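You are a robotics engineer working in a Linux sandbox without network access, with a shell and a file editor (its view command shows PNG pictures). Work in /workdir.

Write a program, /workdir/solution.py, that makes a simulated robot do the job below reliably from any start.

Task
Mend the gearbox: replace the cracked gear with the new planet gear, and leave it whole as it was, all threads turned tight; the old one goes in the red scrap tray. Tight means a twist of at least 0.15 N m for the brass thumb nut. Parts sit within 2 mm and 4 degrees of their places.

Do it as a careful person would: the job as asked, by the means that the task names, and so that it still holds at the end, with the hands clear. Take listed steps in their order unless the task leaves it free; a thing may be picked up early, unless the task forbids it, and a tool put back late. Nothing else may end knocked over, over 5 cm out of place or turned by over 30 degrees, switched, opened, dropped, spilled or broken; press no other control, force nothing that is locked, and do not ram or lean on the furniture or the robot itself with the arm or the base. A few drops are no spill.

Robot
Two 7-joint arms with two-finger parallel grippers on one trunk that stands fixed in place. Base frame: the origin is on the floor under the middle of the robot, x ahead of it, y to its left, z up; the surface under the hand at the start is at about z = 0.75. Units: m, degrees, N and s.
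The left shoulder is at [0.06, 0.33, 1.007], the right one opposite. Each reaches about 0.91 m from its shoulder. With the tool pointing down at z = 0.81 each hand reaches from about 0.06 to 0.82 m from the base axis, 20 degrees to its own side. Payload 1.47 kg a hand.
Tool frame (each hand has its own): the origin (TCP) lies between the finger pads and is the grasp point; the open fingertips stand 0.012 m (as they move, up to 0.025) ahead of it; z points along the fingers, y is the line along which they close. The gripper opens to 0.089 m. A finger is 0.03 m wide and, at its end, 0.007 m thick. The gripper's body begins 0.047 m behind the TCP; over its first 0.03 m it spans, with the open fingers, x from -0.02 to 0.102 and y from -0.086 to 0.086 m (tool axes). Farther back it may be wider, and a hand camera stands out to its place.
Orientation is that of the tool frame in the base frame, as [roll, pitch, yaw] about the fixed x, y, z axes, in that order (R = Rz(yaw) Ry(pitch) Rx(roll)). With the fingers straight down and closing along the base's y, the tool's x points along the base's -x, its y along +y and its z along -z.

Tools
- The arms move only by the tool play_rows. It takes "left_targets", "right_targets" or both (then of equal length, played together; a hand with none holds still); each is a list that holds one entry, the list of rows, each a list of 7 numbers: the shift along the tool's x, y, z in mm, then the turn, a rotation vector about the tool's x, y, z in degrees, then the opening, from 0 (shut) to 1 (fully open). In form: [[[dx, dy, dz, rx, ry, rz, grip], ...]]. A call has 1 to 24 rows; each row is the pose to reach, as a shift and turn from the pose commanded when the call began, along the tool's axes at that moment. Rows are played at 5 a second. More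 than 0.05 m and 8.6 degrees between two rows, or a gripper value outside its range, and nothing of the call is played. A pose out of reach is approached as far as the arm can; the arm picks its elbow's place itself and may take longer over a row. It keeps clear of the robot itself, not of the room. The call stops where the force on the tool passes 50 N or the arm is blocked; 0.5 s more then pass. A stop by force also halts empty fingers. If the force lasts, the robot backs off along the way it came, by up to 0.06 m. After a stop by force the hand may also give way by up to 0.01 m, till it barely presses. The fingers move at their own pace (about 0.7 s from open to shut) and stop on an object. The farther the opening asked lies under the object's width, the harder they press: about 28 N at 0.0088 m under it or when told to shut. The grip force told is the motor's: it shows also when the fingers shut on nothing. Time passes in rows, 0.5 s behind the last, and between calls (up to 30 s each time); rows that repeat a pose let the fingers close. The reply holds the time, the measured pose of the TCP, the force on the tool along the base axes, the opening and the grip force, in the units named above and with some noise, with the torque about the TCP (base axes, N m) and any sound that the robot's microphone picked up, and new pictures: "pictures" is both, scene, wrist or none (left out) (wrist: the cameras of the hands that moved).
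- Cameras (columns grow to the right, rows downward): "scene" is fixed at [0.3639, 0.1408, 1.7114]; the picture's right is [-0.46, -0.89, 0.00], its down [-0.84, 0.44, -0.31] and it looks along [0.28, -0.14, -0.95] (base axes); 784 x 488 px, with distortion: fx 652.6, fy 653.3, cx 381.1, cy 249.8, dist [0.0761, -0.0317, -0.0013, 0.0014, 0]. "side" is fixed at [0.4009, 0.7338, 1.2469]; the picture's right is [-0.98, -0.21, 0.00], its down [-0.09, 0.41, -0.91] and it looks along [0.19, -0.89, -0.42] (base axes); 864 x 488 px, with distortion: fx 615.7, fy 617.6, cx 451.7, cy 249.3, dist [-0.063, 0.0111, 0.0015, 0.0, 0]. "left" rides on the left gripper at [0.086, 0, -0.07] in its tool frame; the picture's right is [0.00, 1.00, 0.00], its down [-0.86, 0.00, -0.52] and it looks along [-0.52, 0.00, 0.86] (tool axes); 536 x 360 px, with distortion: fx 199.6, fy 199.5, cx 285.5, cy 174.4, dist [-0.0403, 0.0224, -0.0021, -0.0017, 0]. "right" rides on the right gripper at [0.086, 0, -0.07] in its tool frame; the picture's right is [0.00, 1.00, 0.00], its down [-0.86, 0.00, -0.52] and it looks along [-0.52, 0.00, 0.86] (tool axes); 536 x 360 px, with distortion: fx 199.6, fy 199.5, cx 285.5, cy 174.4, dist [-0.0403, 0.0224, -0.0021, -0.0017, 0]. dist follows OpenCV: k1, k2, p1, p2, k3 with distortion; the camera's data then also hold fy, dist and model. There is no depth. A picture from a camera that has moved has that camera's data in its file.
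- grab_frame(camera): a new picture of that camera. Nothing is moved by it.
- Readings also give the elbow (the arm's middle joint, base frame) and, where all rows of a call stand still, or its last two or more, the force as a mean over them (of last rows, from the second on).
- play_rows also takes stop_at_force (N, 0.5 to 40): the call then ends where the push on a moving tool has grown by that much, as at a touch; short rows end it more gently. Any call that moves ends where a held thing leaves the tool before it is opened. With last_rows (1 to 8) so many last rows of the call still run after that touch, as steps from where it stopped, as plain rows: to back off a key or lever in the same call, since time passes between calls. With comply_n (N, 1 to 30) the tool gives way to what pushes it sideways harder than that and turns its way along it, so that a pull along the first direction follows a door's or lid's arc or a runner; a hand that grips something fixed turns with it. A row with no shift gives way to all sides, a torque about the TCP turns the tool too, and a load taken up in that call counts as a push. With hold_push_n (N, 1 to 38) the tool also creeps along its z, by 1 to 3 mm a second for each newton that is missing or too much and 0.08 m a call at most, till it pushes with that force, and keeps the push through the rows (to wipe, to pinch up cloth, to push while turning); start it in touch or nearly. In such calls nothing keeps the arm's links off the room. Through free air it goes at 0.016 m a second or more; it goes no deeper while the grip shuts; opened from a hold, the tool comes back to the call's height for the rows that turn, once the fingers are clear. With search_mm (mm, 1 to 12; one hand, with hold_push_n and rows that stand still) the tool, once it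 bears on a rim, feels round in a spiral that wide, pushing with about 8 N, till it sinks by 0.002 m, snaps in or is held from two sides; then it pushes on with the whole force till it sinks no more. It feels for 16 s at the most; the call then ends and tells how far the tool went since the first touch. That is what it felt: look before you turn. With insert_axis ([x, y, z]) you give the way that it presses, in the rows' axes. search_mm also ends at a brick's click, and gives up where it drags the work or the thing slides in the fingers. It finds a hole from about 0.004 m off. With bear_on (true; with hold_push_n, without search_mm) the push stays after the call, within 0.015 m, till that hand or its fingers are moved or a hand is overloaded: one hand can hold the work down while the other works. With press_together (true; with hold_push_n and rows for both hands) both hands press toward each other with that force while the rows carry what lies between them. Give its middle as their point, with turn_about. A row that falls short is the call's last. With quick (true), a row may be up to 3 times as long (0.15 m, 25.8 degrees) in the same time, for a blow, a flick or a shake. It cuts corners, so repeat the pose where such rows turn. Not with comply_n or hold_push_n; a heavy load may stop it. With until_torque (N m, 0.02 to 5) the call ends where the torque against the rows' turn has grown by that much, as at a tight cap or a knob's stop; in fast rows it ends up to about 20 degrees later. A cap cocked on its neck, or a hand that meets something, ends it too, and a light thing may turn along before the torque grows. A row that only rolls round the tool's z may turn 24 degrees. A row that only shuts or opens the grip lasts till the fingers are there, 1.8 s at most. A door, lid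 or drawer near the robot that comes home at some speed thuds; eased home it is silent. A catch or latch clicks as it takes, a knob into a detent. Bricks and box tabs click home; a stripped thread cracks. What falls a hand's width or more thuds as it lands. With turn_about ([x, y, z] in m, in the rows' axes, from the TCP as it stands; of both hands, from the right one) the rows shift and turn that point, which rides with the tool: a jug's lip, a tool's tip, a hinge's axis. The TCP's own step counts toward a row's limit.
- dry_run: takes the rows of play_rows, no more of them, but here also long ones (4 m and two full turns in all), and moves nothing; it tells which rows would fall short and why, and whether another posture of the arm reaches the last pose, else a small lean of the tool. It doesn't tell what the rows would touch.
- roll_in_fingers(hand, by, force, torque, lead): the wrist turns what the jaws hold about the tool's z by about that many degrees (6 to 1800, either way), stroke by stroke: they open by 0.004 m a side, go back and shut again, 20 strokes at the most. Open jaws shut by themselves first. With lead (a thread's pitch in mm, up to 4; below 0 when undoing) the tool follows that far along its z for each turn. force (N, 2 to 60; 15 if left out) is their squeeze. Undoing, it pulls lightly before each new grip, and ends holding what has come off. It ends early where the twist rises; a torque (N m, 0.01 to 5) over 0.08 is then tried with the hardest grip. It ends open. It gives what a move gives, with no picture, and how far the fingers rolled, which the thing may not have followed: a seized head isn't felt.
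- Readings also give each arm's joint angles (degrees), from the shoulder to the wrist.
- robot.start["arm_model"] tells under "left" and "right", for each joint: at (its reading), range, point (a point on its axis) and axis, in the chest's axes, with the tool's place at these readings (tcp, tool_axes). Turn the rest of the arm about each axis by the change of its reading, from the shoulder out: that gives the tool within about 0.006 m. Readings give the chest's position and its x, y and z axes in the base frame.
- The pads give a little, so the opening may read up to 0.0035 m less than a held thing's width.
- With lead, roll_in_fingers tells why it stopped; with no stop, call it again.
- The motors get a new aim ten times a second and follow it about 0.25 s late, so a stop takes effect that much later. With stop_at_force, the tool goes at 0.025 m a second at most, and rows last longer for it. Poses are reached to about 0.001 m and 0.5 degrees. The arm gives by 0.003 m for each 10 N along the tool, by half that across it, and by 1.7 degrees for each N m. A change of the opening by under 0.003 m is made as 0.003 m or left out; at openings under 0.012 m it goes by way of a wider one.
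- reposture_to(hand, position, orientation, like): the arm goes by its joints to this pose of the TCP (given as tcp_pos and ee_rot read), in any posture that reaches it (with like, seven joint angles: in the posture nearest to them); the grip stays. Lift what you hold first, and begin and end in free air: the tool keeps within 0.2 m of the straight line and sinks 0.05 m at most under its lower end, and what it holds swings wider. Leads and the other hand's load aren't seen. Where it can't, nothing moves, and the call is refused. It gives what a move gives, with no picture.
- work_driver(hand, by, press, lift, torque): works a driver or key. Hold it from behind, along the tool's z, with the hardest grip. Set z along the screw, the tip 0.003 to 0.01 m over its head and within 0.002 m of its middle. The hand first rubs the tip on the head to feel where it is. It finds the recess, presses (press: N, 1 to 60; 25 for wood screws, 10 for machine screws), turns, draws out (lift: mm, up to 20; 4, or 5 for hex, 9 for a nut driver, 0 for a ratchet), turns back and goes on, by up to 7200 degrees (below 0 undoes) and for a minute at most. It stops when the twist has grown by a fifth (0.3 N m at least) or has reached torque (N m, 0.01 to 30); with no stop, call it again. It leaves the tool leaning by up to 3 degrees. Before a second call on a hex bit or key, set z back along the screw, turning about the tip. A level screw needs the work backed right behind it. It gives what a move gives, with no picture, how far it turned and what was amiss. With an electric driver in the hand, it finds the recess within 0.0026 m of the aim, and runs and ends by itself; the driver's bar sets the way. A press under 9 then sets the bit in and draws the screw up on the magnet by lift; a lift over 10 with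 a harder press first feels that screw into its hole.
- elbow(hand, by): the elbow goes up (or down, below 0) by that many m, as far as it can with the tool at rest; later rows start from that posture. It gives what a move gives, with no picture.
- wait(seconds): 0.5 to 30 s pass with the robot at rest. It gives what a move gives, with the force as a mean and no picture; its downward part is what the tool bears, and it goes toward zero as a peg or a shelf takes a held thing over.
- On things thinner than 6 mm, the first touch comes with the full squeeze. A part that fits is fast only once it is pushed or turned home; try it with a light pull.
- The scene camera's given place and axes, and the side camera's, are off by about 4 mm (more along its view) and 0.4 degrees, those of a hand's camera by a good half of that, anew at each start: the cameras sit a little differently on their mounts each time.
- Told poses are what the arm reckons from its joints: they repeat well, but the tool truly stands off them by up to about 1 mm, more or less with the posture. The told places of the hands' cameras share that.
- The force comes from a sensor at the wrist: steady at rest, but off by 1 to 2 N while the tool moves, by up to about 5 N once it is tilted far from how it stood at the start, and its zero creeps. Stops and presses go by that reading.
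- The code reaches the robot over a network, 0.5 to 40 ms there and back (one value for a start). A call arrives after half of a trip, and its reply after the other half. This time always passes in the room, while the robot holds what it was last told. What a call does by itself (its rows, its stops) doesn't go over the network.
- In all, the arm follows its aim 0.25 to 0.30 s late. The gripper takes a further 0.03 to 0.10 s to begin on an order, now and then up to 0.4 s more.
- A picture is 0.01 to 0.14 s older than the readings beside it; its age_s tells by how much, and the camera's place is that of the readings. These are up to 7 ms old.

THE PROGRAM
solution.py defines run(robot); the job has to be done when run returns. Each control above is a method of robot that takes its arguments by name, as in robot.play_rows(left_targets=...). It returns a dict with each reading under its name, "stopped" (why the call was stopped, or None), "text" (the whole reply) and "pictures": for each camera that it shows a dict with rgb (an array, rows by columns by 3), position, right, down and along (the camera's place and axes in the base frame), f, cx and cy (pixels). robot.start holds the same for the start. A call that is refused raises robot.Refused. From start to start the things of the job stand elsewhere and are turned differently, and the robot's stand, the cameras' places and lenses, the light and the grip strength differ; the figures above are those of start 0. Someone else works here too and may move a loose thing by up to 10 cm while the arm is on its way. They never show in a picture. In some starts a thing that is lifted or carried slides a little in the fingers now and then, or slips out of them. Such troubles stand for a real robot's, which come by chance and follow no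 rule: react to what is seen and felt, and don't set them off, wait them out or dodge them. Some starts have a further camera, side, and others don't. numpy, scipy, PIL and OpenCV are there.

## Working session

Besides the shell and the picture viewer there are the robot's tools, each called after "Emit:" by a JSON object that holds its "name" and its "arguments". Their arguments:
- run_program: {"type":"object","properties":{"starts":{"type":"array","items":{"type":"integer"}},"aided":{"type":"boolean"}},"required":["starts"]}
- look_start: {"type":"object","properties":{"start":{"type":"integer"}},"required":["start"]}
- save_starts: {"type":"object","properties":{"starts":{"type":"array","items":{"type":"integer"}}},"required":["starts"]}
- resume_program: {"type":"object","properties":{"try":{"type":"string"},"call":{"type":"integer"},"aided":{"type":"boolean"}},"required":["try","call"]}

Start 0 reads:
time: 0.0
left_tcp_pos: [0.4217, 0.1904, 1.0537]
left_ee_rot: [180.0, 0.0, 180.0]
left_force: [-0.1, 0.1, 0.1]
left_torque: [-0.01, -0.01, 0.0]
left_gripper_width: 0.0888
left_finger_force: 0.0
left_joint angles: [38.7, -18.4, -15.0, 120.7, -4.8, 77.2, -154.4]
left_elbow: [0.0339, 0.3679, 1.3009]
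right_tcp_pos: [0.4233, -0.1868, 1.0705]
right_ee_rot: [-180.0, 0.0, -180.0]
right_force: [-0.1, 0.0, -0.1]
right_torque: [0.0, -0.01, 0.0]
right_gripper_width: 0.0888
right_finger_force: 0.0
right_joint angles: [57.5, -20.4, -29.9, 117.3, -10.1, 80.6, -149.2]
right_elbow: [0.0501, -0.3939, 1.2979]
chest position: [0.0, 0.0001, 1.007]
chest axes: [[1.0, 0.0004, 0.0], [-0.0004, 1.0, 0.0], [0.0, 0.0, 1.0]]
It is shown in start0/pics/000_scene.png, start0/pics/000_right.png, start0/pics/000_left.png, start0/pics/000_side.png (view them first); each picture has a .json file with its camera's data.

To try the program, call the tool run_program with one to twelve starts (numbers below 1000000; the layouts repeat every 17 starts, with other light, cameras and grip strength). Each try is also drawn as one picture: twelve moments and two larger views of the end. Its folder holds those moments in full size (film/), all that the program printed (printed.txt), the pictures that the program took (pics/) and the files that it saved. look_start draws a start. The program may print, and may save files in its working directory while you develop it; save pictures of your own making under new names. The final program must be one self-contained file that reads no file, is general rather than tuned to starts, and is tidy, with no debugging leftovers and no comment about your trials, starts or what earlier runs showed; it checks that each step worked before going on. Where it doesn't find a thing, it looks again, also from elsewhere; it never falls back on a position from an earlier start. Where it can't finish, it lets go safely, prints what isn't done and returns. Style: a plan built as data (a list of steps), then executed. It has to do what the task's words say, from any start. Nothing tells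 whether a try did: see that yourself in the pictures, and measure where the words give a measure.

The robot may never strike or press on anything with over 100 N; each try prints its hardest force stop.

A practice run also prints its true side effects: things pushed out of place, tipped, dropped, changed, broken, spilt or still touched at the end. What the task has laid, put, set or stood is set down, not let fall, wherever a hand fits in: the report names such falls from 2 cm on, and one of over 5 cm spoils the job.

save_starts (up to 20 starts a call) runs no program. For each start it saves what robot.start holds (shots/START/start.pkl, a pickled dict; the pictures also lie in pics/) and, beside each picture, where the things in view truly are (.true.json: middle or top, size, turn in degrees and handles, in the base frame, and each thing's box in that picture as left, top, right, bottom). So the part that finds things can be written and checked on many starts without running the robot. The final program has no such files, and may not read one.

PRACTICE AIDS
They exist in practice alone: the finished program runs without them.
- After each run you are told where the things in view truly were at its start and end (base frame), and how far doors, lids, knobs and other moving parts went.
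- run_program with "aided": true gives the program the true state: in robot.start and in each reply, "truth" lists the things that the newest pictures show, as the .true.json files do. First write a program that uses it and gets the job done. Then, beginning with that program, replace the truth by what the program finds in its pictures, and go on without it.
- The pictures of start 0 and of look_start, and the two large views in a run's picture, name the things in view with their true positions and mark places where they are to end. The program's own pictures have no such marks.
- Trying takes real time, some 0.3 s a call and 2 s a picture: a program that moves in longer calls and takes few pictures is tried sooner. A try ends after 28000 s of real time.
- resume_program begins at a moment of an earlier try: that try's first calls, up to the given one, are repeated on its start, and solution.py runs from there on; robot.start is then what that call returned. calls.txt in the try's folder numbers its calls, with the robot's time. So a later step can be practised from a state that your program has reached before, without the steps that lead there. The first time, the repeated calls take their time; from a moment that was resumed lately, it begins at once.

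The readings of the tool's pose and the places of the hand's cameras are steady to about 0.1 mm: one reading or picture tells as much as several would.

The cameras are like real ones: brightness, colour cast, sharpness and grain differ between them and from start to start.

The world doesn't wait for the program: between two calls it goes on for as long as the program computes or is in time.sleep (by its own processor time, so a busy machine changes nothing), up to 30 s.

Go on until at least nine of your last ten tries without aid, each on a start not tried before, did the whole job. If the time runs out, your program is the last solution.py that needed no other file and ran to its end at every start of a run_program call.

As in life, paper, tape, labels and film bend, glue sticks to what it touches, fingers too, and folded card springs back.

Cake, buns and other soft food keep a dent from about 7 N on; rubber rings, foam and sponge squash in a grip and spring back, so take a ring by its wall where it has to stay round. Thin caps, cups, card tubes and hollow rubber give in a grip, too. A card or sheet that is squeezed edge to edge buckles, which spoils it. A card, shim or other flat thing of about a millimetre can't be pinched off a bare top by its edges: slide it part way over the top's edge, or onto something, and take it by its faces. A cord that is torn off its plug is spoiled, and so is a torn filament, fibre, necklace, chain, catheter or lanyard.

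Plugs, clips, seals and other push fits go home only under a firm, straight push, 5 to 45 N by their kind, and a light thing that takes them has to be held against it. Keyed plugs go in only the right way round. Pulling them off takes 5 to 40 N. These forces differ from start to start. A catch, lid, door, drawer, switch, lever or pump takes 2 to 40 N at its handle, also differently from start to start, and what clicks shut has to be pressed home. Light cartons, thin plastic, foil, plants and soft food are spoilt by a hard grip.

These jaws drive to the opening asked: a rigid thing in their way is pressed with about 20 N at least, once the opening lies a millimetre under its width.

```bash
cd /workdir; ls -laR . | head -50; cat start0/pics/*.json; nproc; free -g; python3 -c "import cv2, scipy, numpy, sys; print(cv2.__version__, scipy.__version__, numpy.__version__, sys.version)"
```

```text
.:
total 16
drwxr-xr-x  4 agent agent 4096 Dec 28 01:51 .
drwxr-xr-x 22 root  root  4096 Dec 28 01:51 ..
drwxr-xr-x  2 agent agent 4096 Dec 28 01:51 pics
drwxr-xr-x  3 agent agent 4096 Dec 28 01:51 start0

./pics:
total 8
drwxr-xr-x 2 agent agent 4096 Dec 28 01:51 .
drwxr-xr-x 4 agent agent 4096 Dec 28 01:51 ..

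./start0:
total 12
drwxr-xr-x 3 agent agent 4096 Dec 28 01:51 .
drwxr-xr-x 4 agent agent 4096 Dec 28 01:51 ..
drwxr-xr-x 2 agent agent 4096 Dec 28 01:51 pics

./start0/pics:
total 1568
drwxr-xr-x 2 agent agent   4096 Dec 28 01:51 .
drwxr-xr-x 3 agent agent   4096 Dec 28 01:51 ..
-rw-r--r-- 1 agent agent    273 Jan  1  1970 000_left.json
-rw-r--r-- 1 agent agent 239977 Jan  1  1970 000_left.png
-rw-r--r-- 1 agent agent    275 Jan  1  1970 000_right.json
-rw-r--r-- 1 agent agent 274991 Jan  1  1970 000_right.png
-rw-r--r-- 1 agent agent    277 Jan  1  1970 000_scene.json
-rw-r--r-- 1 agent agent 499134 Jan  1  1970 000_scene.png
-rw-r--r-- 1 agent agent    270 Jan  1  1970 000_side.json
-rw-r--r-- 1 agent agent 560522 Jan  1  1970 000_side.png
{"position": [0.3357, 0.19, 1.1241], "right": [-0.0011, 1.0, 0.0006], "down": [0.8558, 0.0007, 0.5173], "along": [0.5173, 0.0011, -0.8558], "f": 199.6, "cx": 285.5, "cy": 174.4, "fy": 199.5, "dist": [-0.0403, 0.0224, -0.0021, -0.0017, 0], "model": "radial", "age_s": 0.042}{"position": [0.3369, -0.1872, 1.1392], "right": [-0.0009, 1.0, 0.001], "down": [0.8556, 0.0003, 0.5177], "along": [0.5177, 0.0013, -0.8556], "f": 199.6, "cx": 285.5, "cy": 174.4, "fy": 199.5, "dist": [-0.0403, 0.0224, -0.0021, -0.0017, 0], "model": "radial", "age_s": 0.047}{"position": [0.3639, 0.1408, 1.7114], "right": [-0.4648, -0.8854, 0.0], "down": [-0.8416, 0.4418, -0.3106], "along": [0.275, -0.1444, -0.9505], "f": 652.6, "cx": 381.1, "cy": 249.8, "fy": 653.3, "dist": [0.0761, -0.0317, -0.0013, 0.0014, 0], "model": "radial", "age_s": 0.045}{"position": [0.4009, 0.7338, 1.2469], "right": [-0.977, -0.2132, 0.0], "down": [-0.0901, 0.413, -0.9063], "along": [0.1932, -0.8854, -0.4227], "f": 615.7, "cx": 451.7, "cy": 249.3, "fy": 617.6, "dist": [-0.063, 0.0111, 0.0015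, 0.0, 0], "model": "radial", "age_s": 0.02}2
               total        used        free      shared  buff/cache   available
Mem:               3           0           3           0           0           3
Swap:              0           0           0
4.12.0 1.16.1 2.3.5 3.13.15 (main, Aug  5 2026, 12:25:43) [GCC 15.3.0]
```

View /workdir/start0/pics/000_scene.png

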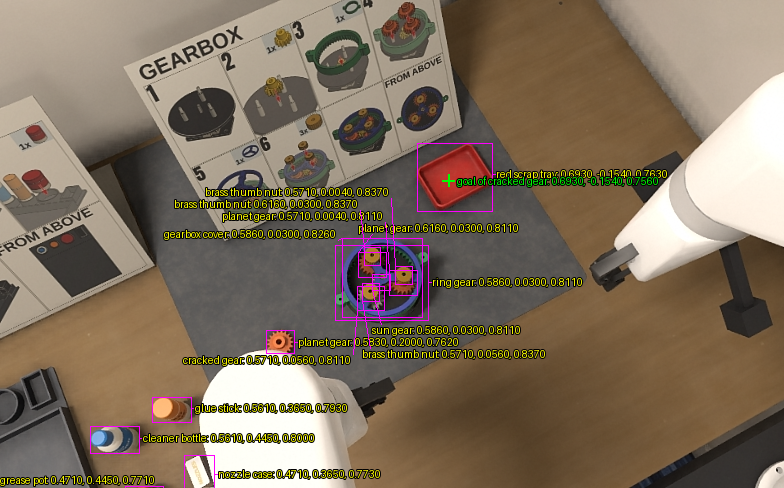

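View /workdir/start0/pics/000_right.png

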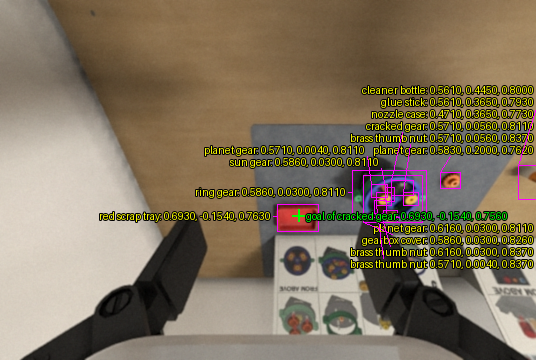

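View /workdir/start0/pics/000_left.png

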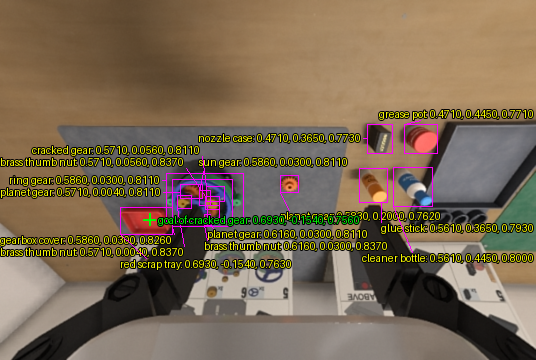

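View /workdir/start0/pics/000_side.png

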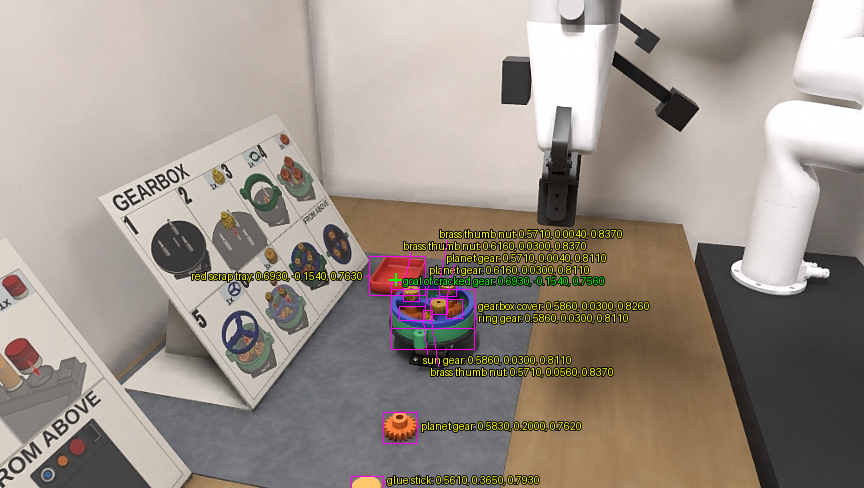

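Emit:
{"name": "save_starts", "arguments": {"starts": [0,1,2,3,4,5,6,7,8,9,10,11,12,13,14,15,16]}}

```text
shots/0: start.pkl, pics/000_scene.true.json, pics/000_right.true.json, pics/000_left.true.json, pics/000_side.true.json
shots/1: start.pkl, pics/000_scene.true.json, pics/000_right.true.json, pics/000_left.true.json, pics/000_side.true.json
shots/2: start.pkl, pics/000_scene.true.json, pics/000_right.true.json, pics/000_left.true.json, pics/000_side.true.json
shots/3: start.pkl, pics/000_scene.true.json, pics/000_right.true.json, pics/000_left.true.json, pics/000_side.true.json
shots/4: start.pkl, pics/000_scene.true.json, pics/000_right.true.json, pics/000_left.true.json, pics/000_side.true.json
shots/5: start.pkl, pics/000_scene.true.json, pics/000_right.true.json, pics/000_left.true.json, pics/000_side.true.json
shots/6: start.pkl, pics/000_scene.true.json, pics/000_right.true.json, pics/000_left.true.json, pics/000_side.true.json
shots/7: start.pkl, pics/000_scene.true.json, pics/000_right.true.json, pics/000_left.true.json, pics/000_side.true.json
shots/8: start.pkl, pics/000_scene.true.json, pics/000_right.true.json, pics/000_left.true.json, pics/000_side.true.json
shots/9: start.pkl, pics/000_scene.true.json, pics/000_right.true.json, pics/000_left.true.json, pics/000_side.true.json
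shots/10: start.pkl, pics/000_scene.true.json, pics/000_right.true.json, pics/000_left.true.json, pics/000_side.true.json
shots/11: start.pkl, pics/000_scene.true.json, pics/000_right.true.json, pics/000_left.true.json, pics/000_side.true.json
shots/12: start.pkl, pics/000_scene.true.json, pics/000_right.true.json, pics/000_left.true.json, pics/000_side.true.json
shots/13: start.pkl, pics/000_scene.true.json, pics/000_right.true.json, pics/000_left.true.json, pics/000_side.true.json
shots/14: start.pkl, pics/000_scene.true.json, pics/000_right.true.json, pics/000_left.true.json, pics/000_side.true.json
shots/15: start.pkl, pics/000_scene.true.json, pics/000_right.true.json, pics/000_left.true.json, pics/000_side.true.json
shots/16: start.pkl, pics/000_scene.true.json, pics/000_right.true.json, pics/000_left.true.json, pics/000_side.true.json
```

```bash
cd /workdir; ls -la shots/0 shots/0/pics; cat shots/0/pics/000_scene.true.json; python3 -c "
import pickle
d=pickle.load(open('shots/0/start.pkl','rb'))
for k,v in d.items():
    if k=='pictures':
        for c,p in v.items(): print(c,{a:(b if a!='rgb' else b.shape) for a,b in p.items()})
    else: print(k,':',v)
"
```

```text
shots/0:
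total 3508
drwxr-xr-x  3 agent agent    4096 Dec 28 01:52 .
drwxr-xr-x 19 agent agent    4096 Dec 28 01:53 ..
drwxr-xr-x  2 agent agent    4096 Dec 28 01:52 pics
-rw-r--r--  1 agent agent 3575894 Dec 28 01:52 start.pkl

shots/0/pics:
total 1552
drwxr-xr-x 2 agent agent   4096 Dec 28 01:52 .
drwxr-xr-x 3 agent agent   4096 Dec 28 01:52 ..
-rw-r--r-- 1 agent agent    273 Jan  1  1970 000_left.json
-rw-r--r-- 1 agent agent 223228 Jan  1  1970 000_left.png
-rw-r--r-- 1 agent agent   2689 Jan  1  1970 000_left.true.json
-rw-r--r-- 1 agent agent    275 Jan  1  1970 000_right.json
-rw-r--r-- 1 agent agent 258998 Jan  1  1970 000_right.png
-rw-r--r-- 1 agent agent   2660 Jan  1  1970 000_right.true.json
-rw-r--r-- 1 agent agent    277 Jan  1  1970 000_scene.json
-rw-r--r-- 1 agent agent 495018 Jan  1  1970 000_scene.png
-rw-r--r-- 1 agent agent   2688 Jan  1  1970 000_scene.true.json
-rw-r--r-- 1 agent agent    270 Jan  1  1970 000_side.json
-rw-r--r-- 1 agent agent 562808 Jan  1  1970 000_side.png
-rw-r--r-- 1 agent agent   2573 Jan  1  1970 000_side.true.json
{"time_s": 0.0, "things": [{"name": "sun gear", "centre": [0.586, 0.03, 0.811], "size": [0.028, 0.028, 0.02], "yaw": -90.0, "tilt": 0, "foot_top_z": [0.801, 0.821], "box": [372, 274, 390, 290]}, {"name": "planet gear", "centre": [0.616, 0.03, 0.811], "size": [0.04, 0.039, 0.02], "yaw": 10.0, "tilt": 0, "foot_top_z": [0.801, 0.821], "box": [358, 252, 386, 277]}, {"name": "planet gear", "centre": [0.583, 0.2, 0.762], "size": [0.04, 0.039, 0.02], "yaw": 28.0, "tilt": 0, "foot_top_z": [0.752, 0.772], "box": [266, 330, 294, 353]}, {"name": "planet gear", "centre": [0.571, 0.004, 0.811], "size": [0.04, 0.039, 0.02], "yaw": -110.0, "tilt": 0, "foot_top_z": [0.801, 0.821], "box": [389, 270, 417, 295]}, {"name": "ring gear", "centre":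 [0.586, 0.03, 0.811], "size": [0.148, 0.112, 0.02], "yaw": -90.0, "tilt": 0, "foot_top_z": [0.801, 0.821], "box": [335, 245, 428, 320]}, {"name": "gearbox cover", "centre": [0.586, 0.03, 0.826], "size": [0.112, 0.112, 0.008], "yaw": -90.0, "tilt": 0, "foot_top_z": [0.822, 0.83], "box": [342, 238, 422, 317]}, {"name": "brass thumb nut", "centre": [0.616, 0.03, 0.837], "size": [0.023, 0.023, 0.015], "yaw": -90.0, "tilt": 0, "foot_top_z": [0.83, 0.845], "box": [364, 247, 380, 265]}, {"name": "brass thumb nut", "centre": [0.571, 0.056, 0.837], "size": [0.023, 0.023, 0.015], "yaw": -90.0, "tilt": 0, "foot_top_z": [0.83, 0.845], "box": [362, 283, 379, 301]}, {"name": "brass thumb nut", "centre": [0.571, 0.004, 0.837], "size": [0.023, 0.023, 0.015], "yaw": -90.0, "tilt": 0, "foot_top_z": [0.83, 0.845], "box": [395, 266, 412, 284]}, {"name": "cracked gear", "centre": [0.571, 0.056, 0.811], "size": [0.04, 0.039, 0.02], "yaw": 130.0, "tilt": 0, "foot_top_z": [0.801, 0.821], "box": [357, 286, 384, 310]}, {"name": "scrap", "top": [0.693, -0.154, 0.756], "size": [0.094, 0.069], "yaw": 91.0}, {"name": "nozzle case", "centre": [0.471, 0.365, 0.773], "size": [0.021, 0.04, 0.046], "yaw": -90.0, "tilt": 0, "foot_top_z": [0.75, 0.796], "box": [184, 455, 214, 489]}, {"name": "glue stick", "centre": [0.561, 0.365, 0.793], "size": [0.026, 0.026, 0.086], "yaw": -90.0, "tilt": 0, "foot_top_z": [0.75, 0.836], "box": [152, 397, 191, 422]}, {"name": "grease pot", "centre": [0.471, 0.445, 0.771], "size": [0.041, 0.041, 0.043], "yaw": -90.0, "tilt": 0, "foot_top_z": [0.75, 0.793], "box": [125, 486, 163, 501]}, {"name": "cleaner bottle", "centre": [0.561, 0.445, 0.8], "size": [0.032, 0.032, 0.1], "yaw": -90.0, "tilt": 0, "foot_top_z": [0.75, 0.85], "box": [90, 426, 139, 453]}, {"name": "red scrap tray",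 "centre": [0.693, -0.154, 0.763], "size": [0.1, 0.075, 0.022], "yaw": 91.0, "tilt": 0, "foot_top_z": [0.752, 0.774], "box": [417, 143, 492, 211]}]}stopped : None
text : time: 0.0
left_tcp_pos: [0.4217, 0.1904, 1.0537]
left_ee_rot: [180.0, 0.0, 180.0]
left_force: [-0.1, 0.1, 0.1]
left_torque: [-0.01, -0.01, 0.0]
left_gripper_width: 0.0888
left_finger_force: 0.0
left_joint angles: [38.7, -18.4, -15.0, 120.7, -4.8, 77.2, -154.4]
left_elbow: [0.0339, 0.3679, 1.3009]
right_tcp_pos: [0.4233, -0.1868, 1.0705]
right_ee_rot: [-180.0, 0.0, -180.0]
right_force: [-0.1, 0.0, -0.1]
right_torque: [0.0, -0.01, 0.0]
right_gripper_width: 0.0888
right_finger_force: 0.0
right_joint angles: [57.5, -20.4, -29.9, 117.3, -10.1, 80.6, -149.2]
right_elbow: [0.0501, -0.3939, 1.2979]
chest position: [0.0, 0.0001, 1.007]
chest axes: [[1.0, 0.0004, 0.0], [-0.0004, 1.0, 0.0], [0.0, 0.0, 1.0]]
time : 0.0
left_tcp_pos : [0.4217, 0.1904, 1.0537]
left_ee_rot : [180.0, 0.0, 180.0]
left_force : [-0.1, 0.1, 0.1]
left_torque : [-0.01, -0.01, 0.0]
left_gripper_width : 0.0888
left_finger_force : 0.0
left_joint angles : [38.7, -18.4, -15.0, 120.7, -4.8, 77.2, -154.4]
left_elbow : [0.0339, 0.3679, 1.3009]
right_tcp_pos : [0.4233, -0.1868, 1.0705]
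right_ee_rot : [-180.0, 0.0, -180.0]
right_force : [-0.1, 0.0, -0.1]
right_torque : [0.0, -0.01, 0.0]
right_gripper_width : 0.0888
right_finger_force : 0.0
right_joint angles : [57.5, -20.4, -29.9, 117.3, -10.1, 80.6, -149.2]
right_elbow : [0.0501, -0.3939, 1.2979]
chest position : [0.0, 0.0001, 1.007]
chest axes : [[1.0, 0.0004, 0.0], [-0.0004, 1.0, 0.0], [0.0, 0.0, 1.0]]
scene {'position': array([0.3639, 0.1408, 1.7114]), 'right': array([-0.4648, -0.8854,  0.    ]), 'down': array([-0.8416,  0.4418, -0.3106]), 'along': array([ 0.275 , -0.1444, -0.9505]), 'f': 652.6, 'cx': 381.1, 'cy': 249.8, 'fy': 653.3, 'dist': array([ 0.0761, -0.0317, -0.0013,  0.0014,  0.    ]), 'model': 'radial', 'age_s': 0.045, 'rgb': (488, 784, 3)}
right {'position': array([ 0.3369, -0.1872,  1.1392]), 'right': array([-9.e-04,  1.e+00,  1.e-03]), 'down': array([8.556e-01, 3.000e-04, 5.177e-01]), 'along': array([ 0.5177,  0.0013, -0.8556]), 'f': 199.6, 'cx': 285.5, 'cy': 174.4, 'fy': 199.5, 'dist': array([-0.0403,  0.0224, -0.0021, -0.0017,  0.    ]), 'model': 'radial', 'age_s': 0.047, 'rgb': (360, 536, 3)}
left {'position': array([0.3357, 0.19  , 1.1241]), 'right': array([-1.1e-03,  1.0e+00,  6.0e-04]), 'down': array([8.558e-01, 7.000e-04, 5.173e-01]), 'along': array([ 0.5173,  0.0011, -0.8558]), 'f': 199.6, 'cx': 285.5, 'cy': 174.4, 'fy': 199.5, 'dist': array([-0.0403,  0.0224, -0.0021, -0.0017,  0.    ]), 'model': 'radial', 'age_s': 0.042, 'rgb': (360, 536, 3)}
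side {'position': array([0.4009, 0.7338, 1.2469]), 'right': array([-0.977 , -0.2132,  0.    ]), 'down': array([-0.0901,  0.413 , -0.9063]), 'along': array([ 0.1932, -0.8854, -0.4227]), 'f': 615.7, 'cx': 451.7, 'cy': 249.3, 'fy': 617.6, 'dist': array([-0.063 ,  0.0111,  0.0015,  0.    ,  0.    ]), 'model': 'radial', 'age_s': 0.02, 'rgb': (488, 864, 3)}
arm_model : {'left': {'at': [38.73, -18.42, -14.97, 120.66, -4.81, 77.24, -154.43], 'range': [[-175.0, 175.0], [-116.0, 118.0], [-175.0, 175.0], [-3.0, 181.0], [-175.0, 175.0], [-95.0, 178.0], [-175.0, 175.0]], 'point': [[0.06, 0.33, 0.0], [0.06, 0.33, 0.0], [-0.0122, 0.3879, 0.278], [0.0338, 0.3684, 0.294], [0.3533, 0.2228, 0.2936], [0.3533, 0.2228, 0.2936], [0.4219, 0.19, 0.1966]], 'axis': [[0.0, 0.0, -1.0], [0.6257, 0.7801, 0.0], [0.2466, -0.1977, -0.9487], [0.4133, 0.9069, -0.0816], [-0.8798, 0.4208, 0.2211], [0.4315, 0.9021, 0.0001], [0.0002, -0.0001, 1.0]], 'slides': [False, False, False, False, False, False, False], 'tcp': [0.4218, 0.19, 0.0468], 'tool_axes': [[-1.0, -0.0002, 0.0002], [-0.0002, 1.0, 0.0001], [-0.0002, 0.0001, -1.0]]}, 'right': {'at': [57.46, -20.38, -29.85, 117.34, -10.09, 80.64, -149.18], 'range': [[-175.0, 175.0], [-116.0, 118.0], [-175.0, 175.0], [-3.0, 181.0], [-175.0, 175.0], [-95.0, 178.0], [-175.0, 175.0]], 'point': [[0.06, -0.33, 0.0], [0.06, -0.33, 0.0], [0.0051, -0.416, 0.2747], [0.0501, -0.3941, 0.2905], [0.3579, -0.2262, 0.3103], [0.3579, -0.2262, 0.3103], [0.4232, -0.1872, 0.2133]], 'axis': [[0.0, 0.0, 1.0], [-0.843, 0.5379, 0.0], [-0.1873, -0.2936, 0.9374], [-0.4802, 0.8599, 0.1734], [0.8473, 0.5058, -0.1621], [-0.5125, 0.8587, 0.0005], [0.0002, 0.0007, -1.0]], 'slides': [False, False, False, False, False, False, False], 'tcp': [0.4232, -0.1871, 0.0635], 'tool_axes': [[-1.0, -0.0003, -0.0002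], [-0.0003, 1.0, 0.0007], [0.0002, 0.0007, -1.0]]}}
```

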